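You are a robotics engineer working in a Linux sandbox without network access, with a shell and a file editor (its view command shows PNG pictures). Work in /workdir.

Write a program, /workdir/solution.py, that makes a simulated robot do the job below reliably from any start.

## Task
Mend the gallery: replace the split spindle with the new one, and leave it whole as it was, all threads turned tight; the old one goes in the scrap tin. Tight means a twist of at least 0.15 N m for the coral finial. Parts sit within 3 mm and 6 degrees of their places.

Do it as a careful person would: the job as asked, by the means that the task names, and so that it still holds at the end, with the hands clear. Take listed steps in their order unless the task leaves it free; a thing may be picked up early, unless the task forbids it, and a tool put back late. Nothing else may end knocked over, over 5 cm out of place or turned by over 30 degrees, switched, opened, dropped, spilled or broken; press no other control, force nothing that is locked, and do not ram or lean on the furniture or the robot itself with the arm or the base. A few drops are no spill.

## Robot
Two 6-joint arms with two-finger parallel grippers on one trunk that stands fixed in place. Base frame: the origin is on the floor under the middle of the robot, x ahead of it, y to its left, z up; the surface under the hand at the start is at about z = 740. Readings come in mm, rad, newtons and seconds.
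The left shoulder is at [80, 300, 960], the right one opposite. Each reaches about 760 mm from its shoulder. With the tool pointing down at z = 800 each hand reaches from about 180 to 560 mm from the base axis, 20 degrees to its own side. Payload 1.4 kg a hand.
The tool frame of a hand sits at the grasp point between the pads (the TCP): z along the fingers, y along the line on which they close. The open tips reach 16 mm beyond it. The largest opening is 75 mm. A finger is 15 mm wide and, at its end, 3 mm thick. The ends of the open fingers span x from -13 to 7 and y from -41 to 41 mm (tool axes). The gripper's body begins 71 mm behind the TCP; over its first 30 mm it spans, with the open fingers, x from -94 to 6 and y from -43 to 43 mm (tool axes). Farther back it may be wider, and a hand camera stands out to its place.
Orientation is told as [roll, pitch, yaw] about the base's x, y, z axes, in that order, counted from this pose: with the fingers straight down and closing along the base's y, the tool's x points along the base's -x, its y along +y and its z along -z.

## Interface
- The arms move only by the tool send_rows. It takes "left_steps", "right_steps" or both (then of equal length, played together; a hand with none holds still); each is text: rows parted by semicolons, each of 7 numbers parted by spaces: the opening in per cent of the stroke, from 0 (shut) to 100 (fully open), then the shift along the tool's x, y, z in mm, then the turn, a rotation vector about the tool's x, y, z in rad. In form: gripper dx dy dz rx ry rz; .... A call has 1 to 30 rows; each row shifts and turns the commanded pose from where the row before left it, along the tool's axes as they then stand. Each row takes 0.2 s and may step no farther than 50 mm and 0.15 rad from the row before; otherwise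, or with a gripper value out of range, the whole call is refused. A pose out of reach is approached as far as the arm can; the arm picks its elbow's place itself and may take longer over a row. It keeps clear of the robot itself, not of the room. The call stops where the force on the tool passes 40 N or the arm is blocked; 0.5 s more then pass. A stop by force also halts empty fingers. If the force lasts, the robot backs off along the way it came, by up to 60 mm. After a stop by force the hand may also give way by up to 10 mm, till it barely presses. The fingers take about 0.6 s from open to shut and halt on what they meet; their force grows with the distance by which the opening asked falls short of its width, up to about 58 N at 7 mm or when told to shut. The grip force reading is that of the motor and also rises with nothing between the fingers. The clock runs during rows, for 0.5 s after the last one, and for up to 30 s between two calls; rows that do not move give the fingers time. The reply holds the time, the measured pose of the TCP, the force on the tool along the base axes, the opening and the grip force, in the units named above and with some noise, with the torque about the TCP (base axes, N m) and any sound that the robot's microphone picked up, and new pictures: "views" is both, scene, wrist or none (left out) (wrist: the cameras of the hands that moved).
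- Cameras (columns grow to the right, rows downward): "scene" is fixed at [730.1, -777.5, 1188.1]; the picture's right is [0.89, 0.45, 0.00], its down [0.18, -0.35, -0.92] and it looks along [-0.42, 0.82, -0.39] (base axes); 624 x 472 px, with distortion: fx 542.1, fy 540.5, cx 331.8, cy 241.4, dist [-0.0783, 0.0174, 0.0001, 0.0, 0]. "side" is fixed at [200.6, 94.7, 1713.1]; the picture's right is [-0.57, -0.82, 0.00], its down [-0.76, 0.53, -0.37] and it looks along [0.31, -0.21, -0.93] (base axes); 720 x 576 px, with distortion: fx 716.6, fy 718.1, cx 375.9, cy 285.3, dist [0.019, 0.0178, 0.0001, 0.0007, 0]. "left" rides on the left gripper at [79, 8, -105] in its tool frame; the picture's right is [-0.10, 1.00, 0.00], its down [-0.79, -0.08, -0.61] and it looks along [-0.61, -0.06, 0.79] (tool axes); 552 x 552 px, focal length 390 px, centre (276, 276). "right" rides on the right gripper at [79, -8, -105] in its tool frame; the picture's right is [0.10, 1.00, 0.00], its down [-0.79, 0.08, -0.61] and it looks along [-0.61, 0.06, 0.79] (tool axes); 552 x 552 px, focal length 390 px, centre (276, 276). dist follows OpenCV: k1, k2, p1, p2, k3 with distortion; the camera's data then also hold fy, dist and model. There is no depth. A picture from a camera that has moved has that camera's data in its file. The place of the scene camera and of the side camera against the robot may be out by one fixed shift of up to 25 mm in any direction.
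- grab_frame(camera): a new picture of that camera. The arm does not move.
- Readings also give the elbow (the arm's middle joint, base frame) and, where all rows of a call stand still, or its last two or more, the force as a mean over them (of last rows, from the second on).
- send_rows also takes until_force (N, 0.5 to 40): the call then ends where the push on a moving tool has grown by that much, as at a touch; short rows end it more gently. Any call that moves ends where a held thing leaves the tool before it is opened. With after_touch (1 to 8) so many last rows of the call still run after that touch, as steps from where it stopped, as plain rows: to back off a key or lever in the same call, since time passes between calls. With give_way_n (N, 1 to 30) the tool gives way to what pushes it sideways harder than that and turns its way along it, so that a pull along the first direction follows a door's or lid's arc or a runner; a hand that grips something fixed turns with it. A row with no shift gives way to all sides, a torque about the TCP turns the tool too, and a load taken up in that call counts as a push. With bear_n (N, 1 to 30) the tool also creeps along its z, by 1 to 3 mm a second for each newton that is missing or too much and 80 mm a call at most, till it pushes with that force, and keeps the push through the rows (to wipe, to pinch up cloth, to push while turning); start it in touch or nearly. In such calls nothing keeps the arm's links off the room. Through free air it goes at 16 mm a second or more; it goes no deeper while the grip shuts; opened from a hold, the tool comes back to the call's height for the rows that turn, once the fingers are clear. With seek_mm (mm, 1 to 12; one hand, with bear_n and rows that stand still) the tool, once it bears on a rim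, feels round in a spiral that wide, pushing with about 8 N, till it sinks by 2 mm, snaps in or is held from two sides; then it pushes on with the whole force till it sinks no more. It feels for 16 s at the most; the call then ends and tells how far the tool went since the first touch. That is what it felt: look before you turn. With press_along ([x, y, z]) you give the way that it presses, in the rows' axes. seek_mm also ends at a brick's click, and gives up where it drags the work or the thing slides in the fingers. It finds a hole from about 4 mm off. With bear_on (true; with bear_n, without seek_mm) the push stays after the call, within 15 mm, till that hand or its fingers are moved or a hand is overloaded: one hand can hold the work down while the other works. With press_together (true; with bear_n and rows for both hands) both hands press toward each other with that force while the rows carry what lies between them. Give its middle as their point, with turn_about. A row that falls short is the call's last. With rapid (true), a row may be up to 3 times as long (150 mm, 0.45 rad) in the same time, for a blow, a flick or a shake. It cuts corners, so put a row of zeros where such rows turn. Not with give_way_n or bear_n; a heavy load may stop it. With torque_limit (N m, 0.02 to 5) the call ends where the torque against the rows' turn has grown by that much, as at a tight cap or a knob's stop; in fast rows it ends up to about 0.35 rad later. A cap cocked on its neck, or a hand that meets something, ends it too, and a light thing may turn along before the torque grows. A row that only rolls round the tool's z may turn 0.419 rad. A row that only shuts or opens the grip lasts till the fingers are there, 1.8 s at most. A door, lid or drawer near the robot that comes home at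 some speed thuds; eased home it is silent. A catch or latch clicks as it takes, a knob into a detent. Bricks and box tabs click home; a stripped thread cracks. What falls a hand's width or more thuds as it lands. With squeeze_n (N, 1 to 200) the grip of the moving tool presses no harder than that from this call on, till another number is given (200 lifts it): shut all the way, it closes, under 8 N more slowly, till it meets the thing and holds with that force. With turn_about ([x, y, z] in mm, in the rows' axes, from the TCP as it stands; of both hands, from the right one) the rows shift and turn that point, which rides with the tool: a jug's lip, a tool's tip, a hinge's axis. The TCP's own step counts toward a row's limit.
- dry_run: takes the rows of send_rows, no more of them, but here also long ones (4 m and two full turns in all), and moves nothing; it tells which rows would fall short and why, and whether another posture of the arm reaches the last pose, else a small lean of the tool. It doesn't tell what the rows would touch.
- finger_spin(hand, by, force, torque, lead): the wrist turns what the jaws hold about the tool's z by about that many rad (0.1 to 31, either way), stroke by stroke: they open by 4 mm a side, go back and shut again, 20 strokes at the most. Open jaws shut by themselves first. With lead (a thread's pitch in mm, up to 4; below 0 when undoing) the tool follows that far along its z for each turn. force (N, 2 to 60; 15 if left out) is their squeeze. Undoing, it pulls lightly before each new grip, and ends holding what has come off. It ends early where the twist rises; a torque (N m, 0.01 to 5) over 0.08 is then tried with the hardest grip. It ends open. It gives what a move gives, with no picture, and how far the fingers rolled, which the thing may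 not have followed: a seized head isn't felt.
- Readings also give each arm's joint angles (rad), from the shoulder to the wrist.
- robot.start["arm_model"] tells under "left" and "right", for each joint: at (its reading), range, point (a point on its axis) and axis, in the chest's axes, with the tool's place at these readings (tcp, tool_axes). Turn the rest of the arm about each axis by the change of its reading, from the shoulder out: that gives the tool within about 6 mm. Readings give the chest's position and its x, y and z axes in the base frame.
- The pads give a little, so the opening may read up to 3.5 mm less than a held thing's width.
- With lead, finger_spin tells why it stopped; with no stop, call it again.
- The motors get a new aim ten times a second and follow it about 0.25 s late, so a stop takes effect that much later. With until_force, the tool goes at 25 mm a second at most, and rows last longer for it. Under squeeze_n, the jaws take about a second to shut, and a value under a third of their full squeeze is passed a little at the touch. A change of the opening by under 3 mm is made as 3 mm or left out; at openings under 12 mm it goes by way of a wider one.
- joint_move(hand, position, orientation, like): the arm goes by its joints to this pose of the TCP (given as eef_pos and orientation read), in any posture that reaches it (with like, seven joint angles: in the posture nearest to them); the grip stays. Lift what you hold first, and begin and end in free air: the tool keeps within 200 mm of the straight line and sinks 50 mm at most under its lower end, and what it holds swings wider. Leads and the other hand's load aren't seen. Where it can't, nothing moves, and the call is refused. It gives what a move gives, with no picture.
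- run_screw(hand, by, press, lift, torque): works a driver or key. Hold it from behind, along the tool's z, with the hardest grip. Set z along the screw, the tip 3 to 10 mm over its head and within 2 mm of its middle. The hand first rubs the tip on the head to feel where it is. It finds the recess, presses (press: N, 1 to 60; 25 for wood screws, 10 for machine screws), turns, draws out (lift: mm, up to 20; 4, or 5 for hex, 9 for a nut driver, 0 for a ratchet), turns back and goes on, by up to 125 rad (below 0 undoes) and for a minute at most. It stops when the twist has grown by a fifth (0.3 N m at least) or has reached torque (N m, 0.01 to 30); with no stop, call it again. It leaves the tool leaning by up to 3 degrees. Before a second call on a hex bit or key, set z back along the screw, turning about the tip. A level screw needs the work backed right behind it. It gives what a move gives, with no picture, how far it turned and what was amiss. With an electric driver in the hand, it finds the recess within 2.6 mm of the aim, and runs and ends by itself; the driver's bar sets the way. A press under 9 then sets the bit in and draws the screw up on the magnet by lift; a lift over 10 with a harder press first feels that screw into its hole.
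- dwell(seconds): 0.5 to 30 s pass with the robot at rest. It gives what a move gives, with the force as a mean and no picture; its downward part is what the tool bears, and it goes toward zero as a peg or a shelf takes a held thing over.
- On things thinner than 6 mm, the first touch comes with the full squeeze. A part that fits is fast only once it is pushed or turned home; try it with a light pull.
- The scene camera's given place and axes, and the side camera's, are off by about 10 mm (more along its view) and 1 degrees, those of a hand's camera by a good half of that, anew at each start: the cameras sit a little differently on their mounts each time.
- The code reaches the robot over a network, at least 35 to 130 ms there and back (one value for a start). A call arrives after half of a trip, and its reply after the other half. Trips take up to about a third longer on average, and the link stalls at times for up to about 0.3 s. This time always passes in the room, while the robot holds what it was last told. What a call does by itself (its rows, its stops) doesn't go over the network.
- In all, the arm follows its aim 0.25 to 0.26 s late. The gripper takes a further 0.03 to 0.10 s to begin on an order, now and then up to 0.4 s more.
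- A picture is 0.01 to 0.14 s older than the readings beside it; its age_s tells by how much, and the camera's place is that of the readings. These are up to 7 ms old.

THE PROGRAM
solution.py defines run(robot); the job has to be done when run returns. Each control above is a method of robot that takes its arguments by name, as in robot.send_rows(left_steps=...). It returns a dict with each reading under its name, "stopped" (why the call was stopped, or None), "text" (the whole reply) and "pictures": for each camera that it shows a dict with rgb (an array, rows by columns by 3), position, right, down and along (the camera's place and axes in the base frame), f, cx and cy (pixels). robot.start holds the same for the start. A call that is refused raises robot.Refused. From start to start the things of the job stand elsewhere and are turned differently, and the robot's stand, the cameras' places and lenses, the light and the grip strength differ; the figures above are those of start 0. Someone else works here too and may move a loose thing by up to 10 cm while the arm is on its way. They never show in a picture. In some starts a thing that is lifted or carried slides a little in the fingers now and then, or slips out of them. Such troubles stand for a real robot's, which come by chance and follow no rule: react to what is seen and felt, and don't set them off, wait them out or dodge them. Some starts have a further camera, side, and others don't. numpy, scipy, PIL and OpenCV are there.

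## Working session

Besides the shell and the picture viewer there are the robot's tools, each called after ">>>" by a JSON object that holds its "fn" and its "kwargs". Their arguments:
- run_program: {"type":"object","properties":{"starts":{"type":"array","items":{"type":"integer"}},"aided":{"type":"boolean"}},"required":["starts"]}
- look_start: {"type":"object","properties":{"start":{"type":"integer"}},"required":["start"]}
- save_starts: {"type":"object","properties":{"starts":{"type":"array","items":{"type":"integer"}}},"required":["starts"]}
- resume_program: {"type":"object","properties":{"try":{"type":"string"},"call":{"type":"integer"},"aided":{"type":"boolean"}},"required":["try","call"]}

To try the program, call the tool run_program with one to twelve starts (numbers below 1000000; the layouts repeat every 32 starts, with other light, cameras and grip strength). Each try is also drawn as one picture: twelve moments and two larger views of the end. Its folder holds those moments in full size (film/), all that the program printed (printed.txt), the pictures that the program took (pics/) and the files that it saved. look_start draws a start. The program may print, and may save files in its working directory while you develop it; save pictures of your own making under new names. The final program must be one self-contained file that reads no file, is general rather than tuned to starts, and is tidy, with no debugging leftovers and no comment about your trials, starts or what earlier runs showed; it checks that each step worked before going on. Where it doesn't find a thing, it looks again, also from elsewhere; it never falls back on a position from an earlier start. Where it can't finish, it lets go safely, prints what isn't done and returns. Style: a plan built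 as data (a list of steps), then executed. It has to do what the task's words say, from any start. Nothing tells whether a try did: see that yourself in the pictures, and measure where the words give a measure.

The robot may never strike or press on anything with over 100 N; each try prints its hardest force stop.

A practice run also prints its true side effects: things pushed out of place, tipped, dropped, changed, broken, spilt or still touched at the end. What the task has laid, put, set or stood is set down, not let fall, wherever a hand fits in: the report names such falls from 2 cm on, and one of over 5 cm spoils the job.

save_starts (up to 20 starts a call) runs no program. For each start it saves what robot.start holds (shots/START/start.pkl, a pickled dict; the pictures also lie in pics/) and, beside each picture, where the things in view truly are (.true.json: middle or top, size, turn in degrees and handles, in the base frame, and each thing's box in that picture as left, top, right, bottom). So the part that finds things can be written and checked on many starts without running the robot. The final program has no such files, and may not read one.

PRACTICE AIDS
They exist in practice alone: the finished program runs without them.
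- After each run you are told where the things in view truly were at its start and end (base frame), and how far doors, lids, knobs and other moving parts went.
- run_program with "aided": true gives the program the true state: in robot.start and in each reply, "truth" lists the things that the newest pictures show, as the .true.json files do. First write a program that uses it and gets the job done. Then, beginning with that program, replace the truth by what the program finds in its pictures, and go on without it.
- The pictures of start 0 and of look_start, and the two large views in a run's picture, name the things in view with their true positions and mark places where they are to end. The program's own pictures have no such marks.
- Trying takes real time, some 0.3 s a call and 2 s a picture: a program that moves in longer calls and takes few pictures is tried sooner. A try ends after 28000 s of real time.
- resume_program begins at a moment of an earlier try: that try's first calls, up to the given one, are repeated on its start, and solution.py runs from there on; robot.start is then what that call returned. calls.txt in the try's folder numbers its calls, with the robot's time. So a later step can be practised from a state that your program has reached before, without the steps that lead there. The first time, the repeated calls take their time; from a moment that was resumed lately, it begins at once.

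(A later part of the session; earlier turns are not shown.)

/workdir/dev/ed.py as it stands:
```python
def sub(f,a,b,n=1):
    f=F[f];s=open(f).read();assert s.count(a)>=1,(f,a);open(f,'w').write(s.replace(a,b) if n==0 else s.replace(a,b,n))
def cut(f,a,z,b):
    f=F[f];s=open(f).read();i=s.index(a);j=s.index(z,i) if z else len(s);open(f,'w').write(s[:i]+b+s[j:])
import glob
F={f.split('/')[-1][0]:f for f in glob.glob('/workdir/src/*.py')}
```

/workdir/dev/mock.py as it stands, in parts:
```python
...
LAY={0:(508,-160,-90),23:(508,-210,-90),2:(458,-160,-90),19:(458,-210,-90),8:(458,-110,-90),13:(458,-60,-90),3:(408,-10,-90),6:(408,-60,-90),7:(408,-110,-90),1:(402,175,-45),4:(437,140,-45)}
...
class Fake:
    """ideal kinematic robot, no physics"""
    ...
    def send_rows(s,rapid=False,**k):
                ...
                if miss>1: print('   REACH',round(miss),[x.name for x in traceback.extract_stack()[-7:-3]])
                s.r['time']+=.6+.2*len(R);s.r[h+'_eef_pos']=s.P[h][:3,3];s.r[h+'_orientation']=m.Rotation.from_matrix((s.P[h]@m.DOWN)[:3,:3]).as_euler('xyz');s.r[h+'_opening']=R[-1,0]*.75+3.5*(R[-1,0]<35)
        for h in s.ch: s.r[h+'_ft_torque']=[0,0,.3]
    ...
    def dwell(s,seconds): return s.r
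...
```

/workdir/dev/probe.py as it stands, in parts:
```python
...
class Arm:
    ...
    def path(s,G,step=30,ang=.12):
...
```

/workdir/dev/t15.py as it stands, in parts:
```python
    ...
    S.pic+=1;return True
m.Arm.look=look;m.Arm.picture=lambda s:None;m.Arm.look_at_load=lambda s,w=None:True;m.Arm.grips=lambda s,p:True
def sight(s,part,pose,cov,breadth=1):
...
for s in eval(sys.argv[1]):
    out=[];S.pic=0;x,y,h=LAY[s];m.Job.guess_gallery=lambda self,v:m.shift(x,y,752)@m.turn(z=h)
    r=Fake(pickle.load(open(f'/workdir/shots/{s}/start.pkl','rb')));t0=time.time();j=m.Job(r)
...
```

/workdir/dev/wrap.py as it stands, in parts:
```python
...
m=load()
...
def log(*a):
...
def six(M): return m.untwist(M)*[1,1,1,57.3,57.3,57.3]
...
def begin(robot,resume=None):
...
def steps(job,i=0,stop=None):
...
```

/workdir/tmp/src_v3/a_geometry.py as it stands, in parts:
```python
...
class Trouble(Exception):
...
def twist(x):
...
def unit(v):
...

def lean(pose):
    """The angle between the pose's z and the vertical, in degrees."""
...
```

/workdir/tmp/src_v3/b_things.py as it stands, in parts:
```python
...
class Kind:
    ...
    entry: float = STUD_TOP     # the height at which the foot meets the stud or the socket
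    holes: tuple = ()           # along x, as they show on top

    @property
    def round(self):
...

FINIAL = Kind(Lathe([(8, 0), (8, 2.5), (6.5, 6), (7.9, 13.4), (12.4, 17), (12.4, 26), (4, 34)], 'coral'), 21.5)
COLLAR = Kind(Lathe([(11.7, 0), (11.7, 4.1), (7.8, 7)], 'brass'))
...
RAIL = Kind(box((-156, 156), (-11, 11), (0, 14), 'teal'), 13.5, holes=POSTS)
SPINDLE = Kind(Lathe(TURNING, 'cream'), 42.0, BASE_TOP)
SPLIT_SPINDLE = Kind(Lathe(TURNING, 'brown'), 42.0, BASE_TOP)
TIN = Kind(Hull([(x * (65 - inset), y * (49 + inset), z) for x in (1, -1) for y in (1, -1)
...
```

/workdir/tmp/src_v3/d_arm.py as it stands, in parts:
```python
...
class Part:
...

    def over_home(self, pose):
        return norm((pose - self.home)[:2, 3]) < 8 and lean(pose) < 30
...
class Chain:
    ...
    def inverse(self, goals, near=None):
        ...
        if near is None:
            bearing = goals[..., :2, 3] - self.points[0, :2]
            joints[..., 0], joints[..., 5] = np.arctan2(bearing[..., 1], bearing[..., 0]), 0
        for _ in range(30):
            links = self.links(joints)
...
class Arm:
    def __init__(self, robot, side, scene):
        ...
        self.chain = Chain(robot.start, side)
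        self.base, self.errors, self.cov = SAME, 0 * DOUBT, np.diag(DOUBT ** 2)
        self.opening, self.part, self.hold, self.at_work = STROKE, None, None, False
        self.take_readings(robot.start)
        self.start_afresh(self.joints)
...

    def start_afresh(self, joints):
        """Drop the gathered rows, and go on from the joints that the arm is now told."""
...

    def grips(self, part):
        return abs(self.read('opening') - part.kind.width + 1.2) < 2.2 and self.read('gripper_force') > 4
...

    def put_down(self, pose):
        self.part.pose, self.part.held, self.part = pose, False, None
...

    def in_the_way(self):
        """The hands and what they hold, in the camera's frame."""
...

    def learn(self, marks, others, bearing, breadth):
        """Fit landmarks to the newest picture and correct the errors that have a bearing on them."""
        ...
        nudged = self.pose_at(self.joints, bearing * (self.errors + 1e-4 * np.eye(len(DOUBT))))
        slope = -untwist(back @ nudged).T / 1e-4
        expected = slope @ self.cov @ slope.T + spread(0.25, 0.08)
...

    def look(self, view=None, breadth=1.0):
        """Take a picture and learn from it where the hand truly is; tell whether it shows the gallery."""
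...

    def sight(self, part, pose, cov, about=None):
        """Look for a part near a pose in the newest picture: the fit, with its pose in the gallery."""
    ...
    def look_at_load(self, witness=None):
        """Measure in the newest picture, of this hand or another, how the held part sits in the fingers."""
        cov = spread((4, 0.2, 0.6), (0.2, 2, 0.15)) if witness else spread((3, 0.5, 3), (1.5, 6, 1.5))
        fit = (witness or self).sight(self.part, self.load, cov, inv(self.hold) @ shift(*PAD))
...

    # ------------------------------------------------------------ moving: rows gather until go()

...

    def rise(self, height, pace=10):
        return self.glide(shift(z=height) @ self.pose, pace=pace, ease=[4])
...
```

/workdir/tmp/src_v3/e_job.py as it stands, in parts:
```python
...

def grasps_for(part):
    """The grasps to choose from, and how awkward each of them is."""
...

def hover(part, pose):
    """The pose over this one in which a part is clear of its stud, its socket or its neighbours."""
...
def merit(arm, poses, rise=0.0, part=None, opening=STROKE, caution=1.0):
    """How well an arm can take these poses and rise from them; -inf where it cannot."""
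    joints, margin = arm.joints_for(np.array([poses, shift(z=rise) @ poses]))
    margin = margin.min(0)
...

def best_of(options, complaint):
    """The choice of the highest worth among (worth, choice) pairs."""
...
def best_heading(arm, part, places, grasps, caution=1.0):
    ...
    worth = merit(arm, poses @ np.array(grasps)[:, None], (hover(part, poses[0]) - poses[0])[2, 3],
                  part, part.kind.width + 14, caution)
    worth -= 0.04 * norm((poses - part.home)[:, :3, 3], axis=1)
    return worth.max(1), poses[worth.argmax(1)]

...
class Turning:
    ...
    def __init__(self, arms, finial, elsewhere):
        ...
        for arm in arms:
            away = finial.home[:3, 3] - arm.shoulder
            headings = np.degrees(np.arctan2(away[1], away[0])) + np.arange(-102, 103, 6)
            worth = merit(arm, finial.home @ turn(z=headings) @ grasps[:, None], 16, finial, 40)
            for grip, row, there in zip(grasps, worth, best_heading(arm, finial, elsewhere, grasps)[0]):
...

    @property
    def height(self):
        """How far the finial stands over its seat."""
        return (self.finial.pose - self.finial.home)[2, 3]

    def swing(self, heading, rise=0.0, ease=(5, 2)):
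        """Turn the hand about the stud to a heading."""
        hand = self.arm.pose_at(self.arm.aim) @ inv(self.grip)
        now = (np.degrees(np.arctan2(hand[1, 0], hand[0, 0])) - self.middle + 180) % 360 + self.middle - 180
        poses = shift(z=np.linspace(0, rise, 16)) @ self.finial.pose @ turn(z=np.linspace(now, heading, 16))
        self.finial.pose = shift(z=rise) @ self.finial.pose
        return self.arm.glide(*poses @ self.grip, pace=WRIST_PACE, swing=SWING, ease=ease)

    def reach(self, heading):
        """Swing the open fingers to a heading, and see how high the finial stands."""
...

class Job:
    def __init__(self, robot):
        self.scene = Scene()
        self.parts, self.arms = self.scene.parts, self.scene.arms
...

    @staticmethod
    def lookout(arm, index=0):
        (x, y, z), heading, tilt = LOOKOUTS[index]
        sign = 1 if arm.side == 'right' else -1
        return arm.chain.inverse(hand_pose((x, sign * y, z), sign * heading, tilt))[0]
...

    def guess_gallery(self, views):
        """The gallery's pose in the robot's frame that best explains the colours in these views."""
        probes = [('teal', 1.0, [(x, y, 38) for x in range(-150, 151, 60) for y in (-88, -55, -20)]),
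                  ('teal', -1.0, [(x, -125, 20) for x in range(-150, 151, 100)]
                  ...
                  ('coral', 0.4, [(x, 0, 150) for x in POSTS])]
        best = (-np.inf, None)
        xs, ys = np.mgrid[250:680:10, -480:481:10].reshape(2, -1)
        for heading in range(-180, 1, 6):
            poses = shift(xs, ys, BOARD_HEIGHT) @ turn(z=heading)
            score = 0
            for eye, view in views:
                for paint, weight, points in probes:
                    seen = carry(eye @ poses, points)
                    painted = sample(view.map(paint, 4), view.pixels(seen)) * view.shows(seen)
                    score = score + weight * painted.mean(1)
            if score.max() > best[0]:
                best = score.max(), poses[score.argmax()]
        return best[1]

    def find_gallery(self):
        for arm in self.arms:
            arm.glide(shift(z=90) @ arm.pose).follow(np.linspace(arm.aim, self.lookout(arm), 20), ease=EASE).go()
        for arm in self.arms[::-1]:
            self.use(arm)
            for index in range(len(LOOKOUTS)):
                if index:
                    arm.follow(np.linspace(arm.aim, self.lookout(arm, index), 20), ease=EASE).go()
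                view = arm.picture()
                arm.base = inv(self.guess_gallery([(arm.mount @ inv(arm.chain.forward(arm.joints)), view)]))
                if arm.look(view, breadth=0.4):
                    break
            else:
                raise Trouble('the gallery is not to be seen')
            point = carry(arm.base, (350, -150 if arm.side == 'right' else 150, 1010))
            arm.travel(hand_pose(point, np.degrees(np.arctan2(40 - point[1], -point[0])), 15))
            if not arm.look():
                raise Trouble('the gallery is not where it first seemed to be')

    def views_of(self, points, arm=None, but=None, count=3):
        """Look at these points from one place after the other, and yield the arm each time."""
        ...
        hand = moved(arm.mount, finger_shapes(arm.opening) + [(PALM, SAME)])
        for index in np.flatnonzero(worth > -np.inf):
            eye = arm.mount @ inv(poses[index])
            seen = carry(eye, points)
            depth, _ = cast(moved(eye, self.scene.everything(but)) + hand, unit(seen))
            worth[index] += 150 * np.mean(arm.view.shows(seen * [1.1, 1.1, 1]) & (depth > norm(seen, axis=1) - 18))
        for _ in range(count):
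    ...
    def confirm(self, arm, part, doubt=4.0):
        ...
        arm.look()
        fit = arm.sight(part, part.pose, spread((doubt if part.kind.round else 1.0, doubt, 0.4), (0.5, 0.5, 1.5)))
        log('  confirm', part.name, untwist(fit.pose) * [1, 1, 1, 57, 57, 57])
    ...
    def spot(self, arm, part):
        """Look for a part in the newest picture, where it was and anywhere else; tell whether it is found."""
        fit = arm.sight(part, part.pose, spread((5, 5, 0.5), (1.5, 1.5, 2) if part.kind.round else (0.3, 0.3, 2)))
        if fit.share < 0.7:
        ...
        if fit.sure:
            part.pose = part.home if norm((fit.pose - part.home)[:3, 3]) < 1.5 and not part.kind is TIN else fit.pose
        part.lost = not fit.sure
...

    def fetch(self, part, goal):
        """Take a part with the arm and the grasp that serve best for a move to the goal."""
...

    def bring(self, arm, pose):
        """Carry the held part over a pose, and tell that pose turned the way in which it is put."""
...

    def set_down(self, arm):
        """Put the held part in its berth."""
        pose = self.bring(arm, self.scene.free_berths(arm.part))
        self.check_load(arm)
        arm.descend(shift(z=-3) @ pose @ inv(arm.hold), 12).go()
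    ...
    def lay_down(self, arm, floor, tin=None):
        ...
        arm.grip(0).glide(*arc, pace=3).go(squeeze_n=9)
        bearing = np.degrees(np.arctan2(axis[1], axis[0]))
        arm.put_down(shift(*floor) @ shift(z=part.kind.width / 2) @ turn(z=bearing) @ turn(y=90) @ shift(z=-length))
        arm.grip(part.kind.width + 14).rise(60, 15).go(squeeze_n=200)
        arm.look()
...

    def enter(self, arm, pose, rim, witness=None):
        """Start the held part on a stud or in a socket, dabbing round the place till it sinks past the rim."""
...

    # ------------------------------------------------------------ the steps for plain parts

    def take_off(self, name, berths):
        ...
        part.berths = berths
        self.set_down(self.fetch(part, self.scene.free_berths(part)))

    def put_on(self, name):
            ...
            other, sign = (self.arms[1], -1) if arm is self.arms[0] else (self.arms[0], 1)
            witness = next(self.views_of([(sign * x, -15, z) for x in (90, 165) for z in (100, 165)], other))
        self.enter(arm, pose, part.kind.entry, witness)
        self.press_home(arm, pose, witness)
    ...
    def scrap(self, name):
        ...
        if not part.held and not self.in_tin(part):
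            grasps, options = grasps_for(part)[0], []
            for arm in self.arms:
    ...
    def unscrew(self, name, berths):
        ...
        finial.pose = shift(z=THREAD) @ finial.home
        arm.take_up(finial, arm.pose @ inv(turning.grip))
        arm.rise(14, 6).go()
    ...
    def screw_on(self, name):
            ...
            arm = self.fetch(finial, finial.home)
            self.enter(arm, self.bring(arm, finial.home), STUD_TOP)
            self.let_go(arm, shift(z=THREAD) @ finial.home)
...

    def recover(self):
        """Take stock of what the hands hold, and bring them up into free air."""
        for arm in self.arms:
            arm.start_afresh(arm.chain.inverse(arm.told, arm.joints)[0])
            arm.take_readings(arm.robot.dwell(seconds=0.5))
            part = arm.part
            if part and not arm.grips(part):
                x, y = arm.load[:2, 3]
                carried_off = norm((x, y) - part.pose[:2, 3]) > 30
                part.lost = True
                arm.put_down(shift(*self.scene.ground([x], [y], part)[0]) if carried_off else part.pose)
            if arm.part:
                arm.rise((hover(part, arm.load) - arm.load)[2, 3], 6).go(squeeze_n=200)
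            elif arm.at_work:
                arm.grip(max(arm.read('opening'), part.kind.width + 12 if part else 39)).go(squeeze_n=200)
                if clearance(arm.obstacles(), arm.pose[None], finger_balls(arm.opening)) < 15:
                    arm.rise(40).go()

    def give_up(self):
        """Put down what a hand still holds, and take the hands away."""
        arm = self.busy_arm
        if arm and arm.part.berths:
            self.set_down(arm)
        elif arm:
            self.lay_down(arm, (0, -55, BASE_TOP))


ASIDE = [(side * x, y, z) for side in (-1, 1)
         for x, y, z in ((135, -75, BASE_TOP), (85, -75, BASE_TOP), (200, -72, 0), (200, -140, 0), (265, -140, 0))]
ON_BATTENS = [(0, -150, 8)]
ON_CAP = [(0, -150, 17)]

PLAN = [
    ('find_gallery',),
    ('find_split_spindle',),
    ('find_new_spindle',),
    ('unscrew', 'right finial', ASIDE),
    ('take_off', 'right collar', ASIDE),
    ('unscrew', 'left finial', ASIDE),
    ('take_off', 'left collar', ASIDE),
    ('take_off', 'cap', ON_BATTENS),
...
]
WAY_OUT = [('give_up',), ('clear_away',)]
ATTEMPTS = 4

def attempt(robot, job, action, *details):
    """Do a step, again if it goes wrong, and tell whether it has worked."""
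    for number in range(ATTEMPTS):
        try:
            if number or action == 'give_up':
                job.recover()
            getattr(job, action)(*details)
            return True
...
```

```bash
cd /workdir/dev; cat > /tmp/e2.py <<'EOF'
from ed import *
# ---- things
sub('b','''    holes: tuple = ()           # along x, as they show on top
''','''    holes: tuple = ()           # along x, as they show on top
    other_grips: tuple = ()     # heights at which it can also be gripped when it lies in a tight place
''')
sub('b','''    @property
    def headroom(self):''','''    @property
    def plain_to_see(self):
        """Which of its shifts and turns in the fingers their own camera can tell (z: the line of sight)."""
        if not self.round:
            return 0, 1, 0, 1, 0, 1
        return 1 if self.grip_height else (1, 1, 0, 0, 0.3, 0)

    @property
    def headroom(self):''')
sub('b',"(4, 34)], 'coral'), 21.5)","(4, 34)], 'coral'), 21.5,\n              other_grips=(3,))")
sub('b',"'cream'), 42.0, BASE_TOP)","'cream'), 42.0, BASE_TOP, other_grips=(13, 67))")
sub('b',"'brown'), 42.0, BASE_TOP)","'brown'), 42.0, BASE_TOP, other_grips=(13, 67))")
sub('a','''def lean(pose):''','''def bearing(direction):
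    return np.degrees(np.arctan2(direction[1], direction[0]))


def lean(pose):''')
# ---- arm
sub('d','''            bearing = goals[..., :2, 3] - self.points[0, :2]
            joints[..., 0], joints[..., 5] = np.arctan2(bearing[..., 1], bearing[..., 0]), 0
''','''            away = goals[..., :2, 3] - self.points[0, :2]
            joints[..., 0], joints[..., 5] = np.arctan2(away[..., 1], away[..., 0]), 0
''')
sub('d',"        self.opening, self.part, self.hold, self.at_work = STROKE, None, None, False\n","        self.opening, self.at_work = STROKE, False\n        self.part = self.hold = self.span = None\n")
sub('d',"        self.base, self.errors, self.cov = SAME, 0 * DOUBT, np.diag(DOUBT ** 2)\n","        self.assume(SAME)\n")
sub('d','''    def start_afresh(self, joints):''','''    def assume(self, base):
        """Forget what has been learnt, and begin with this guess of the robot's pose."""
        self.base, self.errors, self.cov = base, 0 * DOUBT, np.diag(DOUBT ** 2)

    def start_afresh(self, joints):''')
cut('d','''    def grips(self, part):''','''    def put_down(''','''    @property
    def foot(self):
        """The height of the held part's foot; of a long part, at the higher of its holes."""
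        return carry(self.load, [(x, 0, 0) for x in self.part.kind.holes or [0]])[:, 2].max()

    def still_holds(self):
        return abs(self.read('opening') - self.span) < 2.5 and self.read('gripper_force') > 4

    def take_up(self, part, pose, grip):
        """Note that the fingers have shut on a part in a pose, and have centred it between them."""
        self.hold = twist(untwist(inv(self.pose) @ pose @ grip) * (1, 0, 1, 0, 1, 0)) @ inv(grip)
        self.part, self.span, part.held = part, self.read('opening'), True

''')
cut('d','''    def learn(self, marks''','''        slope = -untwist''','''    def learn(self, marks, others, relevant, breadth):
        """Fit landmarks to the newest picture, and correct those errors that are relevant to them."""
        back = inv(self.pose_at(self.joints, relevant * self.errors))
        nudged = self.pose_at(self.joints, relevant * (self.errors + 1e-4 * np.eye(len(DOUBT))))
''')
cut('d','''    def look(self, view=None''','''    def sight(self''','''    def take_bearings(self, view, breadth):
        """Fit the gallery and the board to a first picture, coarse to fine; tell whether both agree with it."""
        self.view, self.looked_from, doubt = view, self.joints, self.cov
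        gallery = GALLERY + self.scene.shapes(lambda part: True)
        fit = self.learn(gallery, BOARD + FITTINGS, 1, breadth)
        for narrower in (0.6, 0.3):
            self.cov = doubt
            fit = self.learn(gallery + BOARD, FITTINGS, 1, narrower * breadth)
        return fit.sure and fit.share > 0.7

    def look(self):
        """Take a picture and learn from it where the hand truly is."""
        self.view = self.picture()
        keep, on_board = np.ones((2, len(DOUBT)))
        keep[PLAY], on_board[DRIFT] = 0.9 * np.exp(-abs(self.joints - self.looked_from).sum()), 0
        growth = 1 - keep ** 2
        growth[DRIFT] = min(0.03 + 0.4 * (self.scene.touches - self.touches_seen), 4)
        self.errors, self.looked_from, self.touches_seen = self.errors * keep, self.joints, self.scene.touches
        self.cov = self.cov * np.outer(keep, keep)

        gallery = GALLERY + self.scene.shapes(lambda part: part.seated and not part.lost)
        rest = FITTINGS + self.scene.shapes(lambda part: not part.seated or part.lost)
        for _ in range(2):
            self.cov = self.cov + np.diag(growth * DOUBT ** 2)
            fits = self.learn(gallery, BOARD + rest, 1, 1.0), self.learn(BOARD, gallery + rest, on_board, 1.0)
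            if next((fit.sure for fit in fits if fit.sure or fit.count > 100), True):
                break
            growth[PLAY] = growth[DRIFT] = 16

''')
cut('d','''        cov = spread((4, 0.2, 0.6)''','''    # ------------------------------------------------------------ moving''','''        about = inv(self.hold) @ shift(*PAD) @ turn(y=-36)
        cov = spread((2.5, 0.2, 2.5), (0.15, 2, 0.15)) if witness else spread((3, 0.5, 3), (0.5, 6, 0.5))
        fit = (witness or self).sight(self.part, self.load, cov, about)
        if fit.share > SEEN:
            change = fit.offset * (1 if witness else self.part.kind.plain_to_see)
            self.hold = self.hold @ about @ twist(change) @ inv(about)
        return fit.share > SEEN

''')
sub('d','''    def rise(self, height''','''    def stir(self, pose, size):
        """Circle round a pose in rounds that widen to a size and narrow again."""
        for angle in np.linspace(0, 6 * np.pi, 25) if size else []:
            radius = size * min(1, 1.6 * np.sin(angle / 6))
            self.glide(shift(radius * np.cos(angle), radius * np.sin(angle)) @ pose)
        return self.pause()

    def rise(self, height''')
cut('d','''    def in_the_way(self):''','''    def learn(self''','''    def hand(self):
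        return moved(self.pose, finger_shapes(self.read('opening')) + [(PALM, SAME)])

    def in_the_way(self):
        """The hands and what they hold, in the camera's frame."""
        shapes = []
        for arm in self.scene.arms:
            if arm is self or arm.part:
                shapes += arm.hand() + (moved(arm.load, arm.part.shapes) if arm.part else [])
        return moved(self.eye, shapes)

''')
sub('d','''    def over_home(self, pose):''','''    @property
    def berthed(self):
        return not (self.held or self.lying) and any(norm(self.pose[:3, 3] - berth) < 12 for berth in self.berths)

    def over_home(self, pose):''')
# ---- job
cut('e','''def grasps_for(part):''','''def hover(''','''def grasps_for(kind, lying):
    """The grasps to choose from, and how awkward each of them is."""
    side = height = 0
    if lying:
        heights = np.r_[kind.grip_height, kind.other_grips] - kind.grip_height
        tilt, height = np.reshape(np.meshgrid(np.r_[-130:-29:5, 30:131:5], heights), (2, -1))
        along = np.sign(tilt) * (kind.width / 2 - 13.5)
    elif kind.round:
        tilt, along = np.arange(0, 51, 5), np.zeros(11)
    else:
        tilt, along, side = np.reshape(np.meshgrid(range(0, 31, 5), range(-60, 61, 20), (0, 180)), (3, -1))
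    return (shift(z=height) @ turn(z=side) @ np.array([grasp(kind, *each) for each in zip(tilt, along)]),
            0.8 * abs(tilt - (10 if kind.round else 0)) + 0.2 * abs(along) + 2 * abs(height))


''')
cut('e','''    joints, margin = arm.joints_for(np.array([poses, shift(z=rise) @ poses]))''','''def best_of(''','''    room, worth = clearance(arm.obstacles(), poses, HAND_BALLS), np.full(poses.shape[:-2], -np.inf)
    free = room > 14 * caution - 7
    fingers = finger_balls(opening + 6 * caution)
    free[free] = clearance(arm.obstacles(but=part), shift(z=2) @ poses[free], fingers) > 0
    if free.any():
        joints, margin = arm.joints_for(np.array([poses[free], shift(z=rise) @ poses[free]]))
        ease = 60 * np.minimum(margin.min(0), 0.4) + np.minimum(room[free], 15) - 3 * abs(joints[0, :, 5])
        worth[free] = np.where(margin.min(0) > 0.09 * caution, ease, -np.inf)
    return worth


''')
sub('e','''                  part, part.kind.width + 14, caution)
    worth -= 0.04 * norm((poses - part.home)[:, :3, 3], axis=1)
''','''                  part, part.kind.width + 14 * caution, caution)
    worth -= 0.04 * norm((poses - part.home)[:, :3, 3], axis=1) + 0.3 * poses[:, 2, 3]    # near, and low down
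''')
sub('e','''            away = finial.home[:3, 3] - arm.shoulder
            headings = np.degrees(np.arctan2(away[1], away[0])) + np.arange(-102, 103, 6)
''','''            headings = bearing(finial.home[:3, 3] - arm.shoulder) + np.arange(-102, 103, 6)
''')
sub('e',"now = (np.degrees(np.arctan2(hand[1, 0], hand[0, 0])) - self.middle","now = (bearing(hand[:, 0]) - self.middle")
cut('e','''        for arm in self.arms[::-1]:
            self.use(arm)''','''    def views_of(''','''        for arm in self.arms[::-1]:
            if not any(self.survey(self.use(arm), index) for index in range(len(LOOKOUTS))):
                raise Trouble('the gallery is not to be seen')

    def survey(self, arm, index):
        """Look for the gallery from a lookout and then from nearer; tell whether it is found."""
        arm.follow(np.linspace(arm.aim, self.lookout(arm, index), 20), ease=EASE).go()
        view = arm.picture()
        arm.assume(inv(self.guess_gallery(arm.mount @ inv(arm.chain.forward(arm.joints)), view)))
        if not arm.take_bearings(view, 0.4):
            return False
        point = carry(arm.base, (350, -150 if arm.side == 'right' else 150, 1010))
        arm.travel(hand_pose(point, bearing((0, 40, 0) - point), 15))
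        return arm.take_bearings(arm.picture(), 1.5)

''')
cut('e','''    def guess_gallery(self, views):''','''        probes = ''','''    @staticmethod
    def guess_gallery(eye, view):
        """The gallery's pose in the robot's frame that best explains the colours in a view."""
''')
cut('e','''        best = (-np.inf, None)
        xs, ys = np.mgrid[250''','''    def find_gallery(self):''','''        xs, ys = np.mgrid[250:680:10, -480:481:10].reshape(2, -1)
        options = []
        for heading in range(-180, 1, 6):
            poses, score = shift(xs, ys, BOARD_HEIGHT) @ turn(z=heading), 0
            for paint, weight, points in probes:
                seen = carry(eye @ poses, points)
                score += weight * (sample(view.map(paint, 4), view.pixels(seen)) * view.shows(seen)).mean(1)
            options.append((score.max(), poses[score.argmax()]))
        return best_of(options, 'the gallery is not to be seen')

''')
sub('e','''        for index in np.flatnonzero(worth > -np.inf):
            eye = arm.mount @ inv(poses[index])
            seen = carry(eye, points)
            depth, _ = cast(moved(eye, self.scene.everything(but)) + hand, unit(seen))
''','''        others = self.scene.everything(but) + (self.busy_arm.hand() if self.busy_arm not in (None, arm) else [])
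        for index in np.flatnonzero(worth > -np.inf):
            eye = arm.mount @ inv(poses[index])
            seen = carry(eye, points)
            depth, _ = cast(moved(eye, others) + hand, unit(seen))
''')
sub('e',"spread((doubt if part.kind.round else 1.0, doubt, 0.4), (0.5, 0.5, 1.5)))","on_its_support(part, doubt if part.kind.round else 1.0, doubt))")
sub('e',"spread((5, 5, 0.5), (1.5, 1.5, 2) if part.kind.round else (0.3, 0.3, 2)))","on_its_support(part, 5, 5))")
sub('e','''def hover(part, pose):''','''def on_its_support(part, x, y):
    """The covariance of a resting part that may have slid by so much."""
    return spread((x, y, 0.02), (2, 2, 4) if part.lying else (0.02, 0.02, 1.5))


def hover(part, pose):''')
sub('e',"and not part.kind is TIN else","and part.kind is not TIN else")
cut('e','''    def fetch(self, part, goal):''','''    def bring(self''','''    def ways(self, part, start, goal, caution=1.0):
        """The ways to take a part at the start and put it at the goal, as (worth, (arm, pose, grasp))."""
        grasps, awkward = grasps_for(part.kind, lean(start) > 30)
        options = []
        for arm in self.arms:
            taking, poses = best_heading(arm, part, start, grasps, caution)
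            some = np.flatnonzero(taking > -np.inf)
            worth = (taking - awkward)[some] + best_heading(arm, part, goal, grasps[some])[0] + 4 * arm.at_work
            options += [(each, (arm, poses[i], grasps[i])) for each, i in zip(worth, some) if each > -np.inf]
        return options

    def fetch(self, part, goal):
        """Take a part with the arm and the grasp that serve best for a move to the goal."""
        if part.held:
            return self.busy_arm
        for caution in (1.0, 0.55):
            if ways := self.ways(part, part.pose, goal, caution):
                return self.take(part, *best_of(ways), caution)
        self.move_into_the_open(part, goal)
        return self.take(part, *best_of(self.ways(part, part.pose, goal, 0.55), f'no hand can move the {part.name}'))

    def move_into_the_open(self, part, goal):
        """Put a part that rests awkwardly where a hand can take it to its goal."""
        stances = [stance for stance in part.kind.stances[::3] if (lean(stance) > 30) == part.lying]
        stages = (shift(*np.transpose(OPEN_PLACES))[:, None] @ stances).reshape(-1, 4, 4)
        others = self.scene.shapes(lambda other: other is not part)
        for stage in stages[clearance(others, stages, part_balls(part, SAME)) > 8]:
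            if self.ways(part, stage, goal) and (ways := self.ways(part, part.pose, stage, 0.55)):
                return self.set_down(self.take(part, *best_of(ways), 0.55), stage)

    def take(self, part, arm, pose, grip, caution=1.0):
        """Grip a part and lift it clear."""
        self.use(arm).opening = part.kind.width + 14 * caution
        grip, allowance = inv(part.pose) @ pose @ grip, np.zeros(3)
        arm.travel(shift(z=part.kind.headroom) @ part.pose @ grip)
        self.confirm(arm, part)
        for _ in range(4):
            arm.descend(shift(*allowance) @ part.pose @ grip).go()
            self.confirm(arm, part, 1.0)
            miss = (arm.pose - part.pose @ grip)[:3, 3]
            if (abs(miss) < (1.3, 1.3, 1.6 if part.kind.grip_height else 0.9)).all():
                break
            allowance -= (0.4, 0.4, 0.7) * miss.clip(-4, 4)
        least = 9 if part.lying else part.kind.width - 3.4
        arm.grip(least - 3).go(squeeze_n=200)
        if not (least < arm.read('opening') < part.kind.width + 1 and arm.read('gripper_force') > 4):
            part.lost = True
            raise Trouble(f'the fingers have missed the {part.name}')
        arm.take_up(part, part.pose, grip)
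        self.lift(arm, part.pose)
        self.check_load(arm)
        return arm

    def lift(self, arm, pose):
        """Draw the held part straight up from a pose till it is clear, and work it loose if it catches."""
        aim = hover(arm.part, pose) @ inv(arm.hold)
        for size in (0, 4):
            arm.glide(aim, pace=6, ease=[4]).stir(aim, size).go()
            if (aim - arm.pose)[2, 3] < 9:
                return
        raise Trouble(f'the {arm.part.name} is stuck')

    def check_load(self, arm, witness=None):
        """See in a new picture where the held part is, and tell the height of its foot."""
        arm.look()
        if witness:
            witness.look()
            arm.look_at_load(witness)
            log('  witness', untwist(arm.load) * [1, 1, 1, 57, 57, 57])
        if not arm.still_holds() or not arm.look_at_load():
            raise Trouble(f'the {arm.part.name} does not sit in the fingers')
        log('  load', arm.part.name, untwist(arm.load) * [1, 1, 1, 57, 57, 57], 'lean', lean(arm.load).round(1))
        return arm.foot

''')
sub('e','''def best_of(options, complaint):''','''def best_of(options, complaint=''):''')
sub('e',"        return best_of(options, 'the gallery is not to be seen')","        return best_of(options)")
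sub('e','''    def set_down(self, arm):
        """Put the held part in its berth."""
        pose = self.bring(arm, self.scene.free_berths(arm.part))
''','''    def set_down(self, arm, place=None):
        """Put the held part down in a place, or else in a berth."""
        pose = self.bring(arm, self.scene.free_berths(arm.part) if place is None else place)
''')
sub('e','''        bearing = np.degrees(np.arctan2(axis[1], axis[0]))
        arm.put_down(shift(*floor) @ shift(z=part.kind.width / 2) @ turn(z=bearing) @ turn(y=90) @ shift(z=-length))
''','''        lying = shift(z=part.kind.width / 2) @ turn(z=bearing(axis)) @ turn(y=90) @ shift(z=-length)
        arm.put_down(shift(*floor) @ lying)
''')
cut('e','''    def enter(self''','''    # ------------------------------------------------------------ the steps for plain''','''    def enter(self, arm, pose, depths, witness=None):
        """Start the held part on its stud or in its socket: dab round the place till it sinks past the rim."""
        rim, allowance = arm.part.kind.entry, np.zeros(2)
        pose = shift(z=rim - pose[2, 3]) @ pose
        for *dab, skew in DABS:
            self.check_load(arm, witness)
            place = shift(*dab + allowance) @ pose @ turn(z=skew)
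            arm.descend(shift(z=-7) @ place @ inv(arm.hold), 15)
            for depth in depths:
                arm.glide(shift(z=-depth - 4.5) @ place @ inv(arm.hold), pace=2).go()
                log('  dab', np.round(dab, 1), depth, arm.load[:3, 3], arm.foot)
                if arm.load[2, 3] > rim - depth or self.check_load(arm, witness) > rim - depth:
                    break
            else:
                return
            allowance -= 0.3 * ((arm.load - pose)[:2, 3] - dab).clip(-2, 2)
            arm.glide(shift(z=8) @ pose @ inv(arm.hold), pace=6, ease=[4]).go()
        raise Trouble(f'the {arm.part.name} will not go in')

    def press_home(self, arm, pose, witness=None):
        """Press the held part down to a pose, and work it to and fro if it catches."""
        for size in (0, 3, 5, 7):
            aim = shift(z=-4) @ pose @ inv(arm.hold)
            arm.glide(aim, pace=3).stir(aim, size).go()
            lack = self.check_load(arm, witness) - pose[2, 3]
            log('  press', size, 'lack', lack)
            if lack < 2:
                return
            if lean(arm.load) > 3 and not arm.part.kind.round:
                break
        raise Trouble(f'the {arm.part.name} will not go down')

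''')
cut('e','''DABS = ''','''

class Job''','''DABS = [(0, 0, 0)] * 2 + [(radius * np.cos(angle), radius * np.sin(angle), 0.2 * radius * np.sin(2 * angle))
                          for radius, angle in zip(np.linspace(1.2, 3.2, 10), 2.4 * np.arange(10))]
OPEN_PLACES = [(0, -60, BASE_TOP), (-85, -60, BASE_TOP), (85, -60, BASE_TOP), (-225, -130, 0)]
''')
sub('e',"self.enter(arm, pose, part.kind.entry, witness)","self.enter(arm, pose, (2.5, 7), witness)")
sub('e',"self.enter(arm, self.bring(arm, finial.home), STUD_TOP)","self.enter(arm, self.bring(arm, finial.home), (2.7,))")
sub('e','''        self.set_down(self.fetch(part, self.scene.free_berths(part)))
''','''        if not part.berthed:
            self.set_down(self.fetch(part, self.scene.free_berths(part)))
''')
sub('e',"[(sign * x, -15, z) for x in (90, 165) for z in (100, 165)], other))","[(sign * x, -15, z) for x in (-140, 90, 165) for z in (100, 165)], other))")
sub('e',"grasps_for(part)[0], []","grasps_for(part.kind, part.lying)[0], []")
sub('e',"arm.take_up(finial, arm.pose @ inv(turning.grip))","arm.take_up(finial, arm.pose @ inv(turning.grip), turning.grip)")
cut('e','''    def recover(self):''','''ASIDE = ''','''    def recover(self):
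        """Take stock of what the hands hold, and bring them up into free air."""
        for arm in self.arms:
            arm.start_afresh(arm.chain.inverse(arm.told, arm.joints)[0])
            arm.take_readings(arm.robot.dwell(seconds=0.5))
            part = arm.part
            if part and not arm.still_holds():
                x, y = arm.load[:2, 3]
                carried_off = norm((x, y) - part.pose[:2, 3]) > 30
                part.lost = True
                arm.put_down(shift(*self.scene.ground([x], [y], part)[0]) if carried_off else part.pose)
            if arm.part:
                pose = arm.load
                if part.over_home(pose):
                    pose = shift(*pose[:3, 3]) @ turn(z=bearing(pose[:, 0]))
                arm.glide(pose @ inv(arm.hold), pace=6, swing=0.02).go(squeeze_n=200)
                self.lift(arm, pose)
            elif arm.at_work:
                self.withdraw(arm)

    def withdraw(self, arm):
        arm.grip(max(arm.read('opening'), 40)).go(squeeze_n=200)
        if clearance(arm.obstacles(), arm.pose[None], finger_balls(arm.opening)) < 15:
            arm.rise(40).go()

    def put_away(self):
        """Put down what a hand still holds."""
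        self.recover()
        arm = self.busy_arm
        if arm and arm.part.berths:
            self.set_down(arm)
        elif arm:
            self.lay_down(arm, OPEN_PLACES[0])

    def release(self):
        """Leave a part that is stuck where it is."""
        if arm := self.busy_arm:
            arm.put_down(arm.load)
            self.withdraw(arm.glide(arm.pose))


''')
sub('e',"WAY_OUT = [('give_up',), ('clear_away',)]\nATTEMPTS = 4","WAY_OUT = [('put_away',), ('release',), ('clear_away',)]\nREMEDIES = [None, 'recover', 'recover', 'put_away', 'recover']    # what goes before each attempt at a step")
sub('e','''    for number in range(ATTEMPTS):
        try:
            if number or action == 'give_up':
                job.recover()
''','''    for remedy in REMEDIES:
        try:
            if remedy:
                getattr(job, remedy)()
''')
EOF
PYTHONPATH=. python3 /tmp/e2.py; sed -i 's/m.Arm.grips=lambda s,p:True/m.Arm.still_holds=lambda s:True;m.Arm.take_bearings=lambda s,v,b:look(s)/; s/def t(s,p,q): out.append(\(.*\));tk(s,p,q)/def t(s,p,q,g): out.append(\1);tk(s,p,q,g)/; s/m.Job.guess_gallery=lambda self,v:/m.Job.guess_gallery=lambda self,e,v:/' t15.py; sed -i "s/s.r\[h+'_opening'\]=R\[-1,0\]\*.75+3.5\*(R\[-1,0\]<35)/s.r[h+'_opening']=R[-1,0]*.75+5*(R[-1,0]<30);s.r[h+'_gripper_force']=20/" mock.py; cd ..; export OMP_NUM_THREADS=1; (python3 dev/t15.py "[0,2,8,3,1]" 99 > tmp/a.txt 2>&1 & python3 dev/t15.py "[23,19,13,6,7,4]" 99 > tmp/b.txt 2>&1; wait); cat tmp/a.txt tmp/b.txt | cut -c1-760
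```

```text
0 (508, -160, -90) sim 896 pics 192 cpu 19 Tr 30 6..174 rightf:r 174/30/0.2 >105/30/0.4@200,-75 | rightc:r 90/15/0.4 >75/14/0.4@264,-143 | Tr 45 56..188 leftfi:r -172/45/0.1 >105/44/0.6@-197,-73 | leftco:r 120/35/0.5 >135/34/0.5@-197,-141 | cap:r -180/10/0.2 >-180/10/0.5@2,-152 | rail:r -180/10/0.2 >-180/10/0.5@2,-152 | splits:l 75/50/0.4 >-180/-20/0.4@-258,20 | newspi:r 75/15/0.5 >105/14/0.3@-45,0 | rail:r -180/10/0.5 >-180/10/0.3@0,0 | cap:r -180/10/0.5 >-180/10/0.2@0,0 | leftco:r 135/35/0.5 >120/34/0.5@-140,0 | leftfi:r 90/34/0.5 >120/34/0.4@-140,0 | Tr 40 62..182 rightc:r 75/15/0.4 >90/14/0.4@140,0 | rightf:r 45/19/0.5 >90/19/0.5@140,0 | Tr 25 0..180
2 (458, -160, -90) sim 808 pics 182 cpu 17 Tr 10 -12..192 rightf:r -168/10/0.3 >60/10/0.3@264,-143 | rightc:r 90/10/0.5 >75/9/0.3@200,-143 | Tr 30 53..197 leftfi:r -163/30/0.2 >150/30/0.5@-197,-141 | leftco:r 120/25/0.4 >150/24/0.6@-262,-140 | cap:r -180/0/0.4 >-180/0/0.4@2,-152 | rail:r -180/0/0.4 >-180/0/0.4@2,-152 | splits:l 75/44/0.4 >165/-20/0.5@-259,9 | newspi:r 75/10/0.6 >120/9/0.5@-45,0 | rail:r -180/-0/0.4 >-180/0/0.4@0,0 | cap:r -180/-0/0.4 >-180/0/0.4@0,0 | leftco:r 150/25/0.6 >120/24/0.4@-140,0 | leftfi:r 150/25/0.6 >120/24/0.4@-140,0 | Tr 30 53..197 rightc:r 75/10/0.3 >90/9/0.5@140,0 | rightf:r 60/10/0.3 >90/9/0.5@140,0 | Tr 15 -12..192
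8 (458, -110, -90) sim 823 pics 181 cpu 14 Tr 5 -5..199 rightf:r -160/5/0.3 >75/5/0.4@264,-143 | rightc:r 90/10/0.5 >90/9/0.3@200,-143 | Tl 30 -22..134 leftfi:l 134/30/0.2 >45/30/0.4@-202,-74 | leftco:l 60/25/0.5 >-15/25/0.4@-202,-142 | cap:r -180/5/0.3 >-180/5/0.5@2,-152 | rail:r -180/5/0.3 >-180/5/0.5@2,-152 | splits:l 75/44/0.6 >165/-20/0.5@-259,9 | newspi:r 75/15/0.6 >120/14/0.4@-45,0 | rail:r -180/5/0.5 >-180/5/0.4@0,0 | cap:r -180/5/0.5 >-180/5/0.3@0,0 | leftco:l -15/25/0.4 >60/25/0.5@-140,0 | leftfi:l 45/25/0.4 >60/24/0.4@-140,0 | Tl 30 -22..134 rightc:r 75/10/0.3 >90/9/0.5@140,0 | rightf:r 75/10/0.3 >90/9/0.5@140,0 | Tr 15 -5..199
3 (408, -10, -90) sim 808 pics 181 cpu 18 Tr 30 11..215 rightf:r -144/30/0.1 >-180/30/0.4@-197,-140 | rightc:r 120/10/0.6 >150/9/0.2@201,-143 | Tl 15 -38..166 leftfi:l 166/15/0.3 >150/15/0.4@-201,-75 | leftco:l 60/10/0.5 >30/9/0.2@-266,-143 | cap:l -0/15/0.3 >-0/15/0.5@-3,-151 | rail:l -0/25/0.5 >-0/25/0.4@-2,-151 | splits:l 90/50/0.4 >90/0/0.6@-300,-22 | newspi:r 90/15/0.4 >120/14/0.4@-45,0 | rail:r -180/15/0.5 >-180/15/0.4@0,0 | cap:r -180/15/0.5 >-180/15/0.4@0,0 | leftco:l 15/10/0.2 >60/10/0.6@-140,0 | leftfi:l 120/9/0.4 >60/9/0.5@-140,0 | Tl 10 -38..166 rightc:r 165/10/0.2 >120/9/0.6@140,0 | rightf:r 165/25/0.4 >120/24/0.6@140,0 | Tr 10 11..215
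1 (402, 175, -45) sim 890 pics 199 cpu 14 Tl 30 -54..90 rightf:l 90/30/0.1 >-0/30/0.5@197,-139 | rightc:l 15/30/0.5 >30/29/0.4@197,-71 | Tl 0 -63..141 leftfi:l 141/-0/0.4 >-45/-0/0.4@-87,-75 | leftco:l 45/-0/0.5 >-45/-1/0.4@83,-74 | cap:l -0/5/0.6 >-0/4/0.5@-3,-149 | rail:l -0/5/0.6 >-0/4/0.5@-3,-150 | splits:l 105/45/0.4 >30/-10/0.2@-336,-1 | newspi:r 90/45/0.5 >105/44/0.4@-45,0 | rail:l -0/5/0.5 >-0/4/0.6@0,0 | cap:l -0/5/0.5 >-0/4/0.6@0,0 | leftco:l -45/-0/0.4 >45/-1/0.5@-140,0 | leftfi:l -45/-0/0.4 >45/-0/0.5@-140,0 | Tl 0 -63..141 rightc:l 30/30/0.4 >15/29/0.5@140,0 | rightf:l -0/30/0.5 >15/29/0.5@140,0 | Tl 30 -54..90
23 (508, -210, -90) sim 870 pics 192 cpu 17 Tr 30 -0..168 rightf:r 168/30/0.2 >105/30/0.4@200,-75 | rightc:r 90/15/0.4 >75/14/0.4@200,-143 | Tr 30 51..183 leftfi:r -177/30/0.1 >135/30/0.5@-198,-141 | leftco:r 120/30/0.5 >75/29/0.6@-197,-73 | cap:r -180/0/0.2 >-180/0/0.5@1,-152 | rail:r -180/5/0.3 >-180/5/0.4@1,-152 | splits:r 15/-0/0.3 >120/50/0.5@-321,56 | newspi:r 75/15/0.5 >105/14/0.4@-45,0 | rail:r -180/5/0.4 >-180/5/0.3@0,0 | cap:r -180/0/0.5 >-180/0/0.3@0,0 | leftco:r 75/30/0.6 >120/29/0.5@-140,0 | leftfi:r 135/30/0.5 >120/29/0.4@-140,0 | Tr 35 51..183 rightc:r 75/15/0.4 >90/14/0.4@140,0 | rightf:r 45/19/0.5 >90/19/0.5@140,0 | Tr 25 -6..174
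19 (458, -210, -90) sim 795 pics 177 cpu 15 Tr 10 -19..185 rightf:r -175/10/0.3 >60/10/0.4@264,-143 | rightc:r 90/10/0.5 >60/9/0.3@199,-143 | Tr 30 36..204 leftfi:r -156/30/0.2 >135/30/0.4@-197,-141 | leftco:r 120/20/0.4 >150/19/0.7@-262,-141 | cap:r -180/0/0.4 >-180/0/0.3@1,-152 | rail:r -180/0/0.4 >-180/0/0.3@1,-152 | splits:r 30/-0/0.5 >120/45/0.5@-321,56 | newspi:r 60/10/0.6 >105/9/0.5@-45,0 | rail:r -180/0/0.3 >-180/0/0.5@0,0 | cap:r -180/0/0.3 >-180/0/0.4@0,0 | leftco:r 150/20/0.7 >120/19/0.5@-140,0 | leftfi:r 135/20/0.5 >120/19/0.4@-140,0 | Tr 30 36..204 rightc:r 60/10/0.3 >90/9/0.5@140,0 | rightf:r 60/10/0.4 >90/9/0.5@140,0 | Tr 15 -19..185
13 (458, -60, -90) sim 811 pics 180 cpu 16 Tr 15 2..206 rightf:r -154/15/0.2 >30/15/0.4@201,-75 | rightc:r 105/10/0.5 >105/9/0.3@201,-143 | Tl 30 -23..145 leftfi:l 145/30/0.2 >45/30/0.3@-202,-74 | leftco:l 60/10/0.3 >60/9/0.4@-202,-142 | cap:r -180/10/0.2 >-180/10/0.5@2,-151 | rail:r -180/15/0.3 >-180/15/0.5@2,-151 | splits:l 75/45/0.6 >165/-20/0.4@-259,9 | newspi:r 90/15/0.6 >120/14/0.3@-45,0 | rail:r -180/15/0.5 >-180/15/0.3@0,0 | cap:r -180/10/0.5 >-180/10/0.3@0,0 | leftco:l 60/10/0.4 >60/9/0.3@-140,0 | leftfi:l 45/25/0.4 >60/24/0.5@-140,0 | Tl 30 -23..145 rightc:r 105/10/0.3 >105/9/0.5@140,0 | rightf:r 60/9/0.5 >105/9/0.4@140,0 | Tr 15 2..206
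6 (408, -60, -90) sim 799 pics 175 cpu 15 Tr 20 4..208 rightf:r -152/20/0.2 >165/20/0.5@-197,-140 | rightc:r 105/10/0.6 >150/9/0.2@201,-143 | Tl 15 -44..160 leftfi:l 160/15/0.2 >150/15/0.4@-202,-75 | leftco:l 60/10/0.5 >30/9/0.2@-266,-143 | cap:r -180/10/0.4 >-180/10/0.4@2,-151 | rail:r -180/10/0.5 >-180/10/0.4@2,-151 | splits:l 90/50/0.6 >75/0/0.6@-311,-21 | newspi:r 90/10/0.5 >120/9/0.4@-45,0 | rail:r -180/10/0.4 >-180/10/0.5@0,0 | cap:r -180/10/0.4 >-180/10/0.5@0,0 | leftco:l 15/10/0.2 >60/9/0.5@-140,0 | leftfi:l 120/10/0.4 >60/9/0.4@-140,0 | Tl 15 -44..160 rightc:r 165/10/0.2 >105/10/0.6@140,0 | rightf:r 165/15/0.4 >105/14/0.7@140,0 | Tr 10 4..208
7 (408, -110, -90) sim 931 pics 204 cpu 19 Tr 10 -4..200 rightf:r -159/10/0.3 >150/10/0.5@-197,-140 | rightc:r 105/10/0.7 >30/9/0.2@264,-143 | Tl 30 -38..142 leftfi:l 142/30/0.1 >45/30/0.3@-202,-74 | leftco:l 45/10/0.3 >30/9/0.3@-267,-142 | cap:r -180/0/0.4 >-180/-0/0.4@2,-152 | rail:r -180/0/0.5 >-180/-0/0.4@2,-152 | splits:l 90/50/0.6 >75/0/0.5@-311,-21 | newspi:r 75/10/0.5 >120/9/0.5@-45,0 | rail:r -180/-0/0.4 >-180/-0/0.5@0,0 | cap:r -180/-0/0.4 >-180/-0/0.4@0,0 | leftco:r -180/25/0.5 >135/24/0.5@-140,0 | leftfi:r 135/25/0.6 >135/24/0.4@-140,0 | Tl 20 -44..148 rightc:r 15/9/0.2 >105/9/0.7@140,0 | rightf:r 150/10/0.5 >105/9/0.6@140,0 | Tr 5 -4..200
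4 (437, 140, -45) sim 1006 pics 217 cpu 12 Tl 40 -38..70 rightf:l 71/40/0.2 >-0/40/0.4@198,-139 | rightc:l 15/40/0.5 >45/39/0.6@133,-74 | Tl 0 -69..135 leftfi:l 135/-0/0.4 >-45/-0/0.4@-137,-75 | leftco:l 30/-0/0.5 >-90/-0/0.4@-87,-75 | cap:l -0/10/0.5 >-0/9/0.6@-3,-149 | rail:l -0/10/0.5 >-0/9/0.6@-3,-149 | splits:l 90/50/0.5 >30/-10/0.3@-336,-1 | newspi:r 90/45/0.4 >105/44/0.5@-45,0 | rail:l -0/10/0.6 >-0/9/0.5@0,0 | cap:l -0/10/0.6 >-0/9/0.5@0,0 | leftco:l -90/0/0.4 >30/-0/0.6@-140,0 | leftfi:l -60/10/0.3 >30/10/0.5@-140,0 | Tl 5 -69..135 rightc:l 45/39/0.6 >15/39/0.5@140,0 | rightf:l -0/40/0.4 >15/39/0.5@140,0 | Tl 45 -44..76
```

```bash
cd /workdir; cat > dev/t21.py <<'EOF'
# offline: can a dropped (lying) finial/spindle be brought home?
import sys
args=sys.argv[1:];sys.argv[1:]=['[]','0']
exec(open('/workdir/dev/t15.py').read())
rng=np.random.default_rng(int(args[2]))
for s in eval(args[0]):
  res=[]
  for k in range(int(args[1])):
    out=[];x,y,h=LAY[s];m.Job.guess_gallery=lambda self,e,v:m.shift(x,y,752)@m.turn(z=h)
    r=Fake(pickle.load(open(f'/workdir/shots/{s}/start.pkl','rb')));j=m.Job(r)
    for a,*dd in m.PLAN[:3]: getattr(j,a)(*dd)
    j.scene.add('tin',m.TIN,m.shift(-300,20))
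    name=['left finial','right finial','new spindle'][k%3];p=j.parts[name]
    if k%3==2:
        j.parts['cap'].pose=m.shift(0,-150,8);j.parts['rail'].pose=m.shift(0,-150,17);j.parts.pop('split spindle')
    while 1:
        c=np.array([(-170,-60),(170,-60),(100,-50)][k%3])+rng.normal(size=2)*(70,60)
        if not -215<c[1]<90: continue
        g=j.scene.ground([c[0]],[c[1]],p)[0]
        if g[2]>45: g[2]=40
        P=m.shift(*g)@p.kind.stances[rng.integers(1,37)]
        if m.clearance(j.scene.everything(p),P[None],m.part_balls(p,m.SAME))>-1: break
    p.pose=P;t0=time.time();out=[]
    try: j.bring(j.fetch(p,p.home),p.home);o='ok%d'%sum(':' in x for x in out)
    except m.Trouble as e: o='FAIL '+str(e)[:12]
    res.append(f'{name[0]}{g.round().astype(int)}{m.bearing(P[:3,2]):.0f} {o} {time.time()-t0:.0f}s' if o[0]=='F' else f'{name[0]}:{o},{time.time()-t0:.0f}s')
  print(s,*res,sep=' | ',flush=True)
EOF
export OMP_NUM_THREADS=1; nohup python3 dev/t21.py "[0,2,8,3,1,19,13,6,7,4]" 9 1 > tmp/t21.txt 2>&1 &
cat > solution.py <<'EOF'
import sys
sys.path.insert(0,'/workdir/dev')
from wrap import *
@guard
def run(robot):
    i,job=begin(robot)
    steps(job,i,3)
    for a in job.arms: log('CAL',a.side,six(m.inv(a.stand(a.errors))),np.degrees(a.errors[m.ZEROS]))
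EOF
```

```text
(no output)
```

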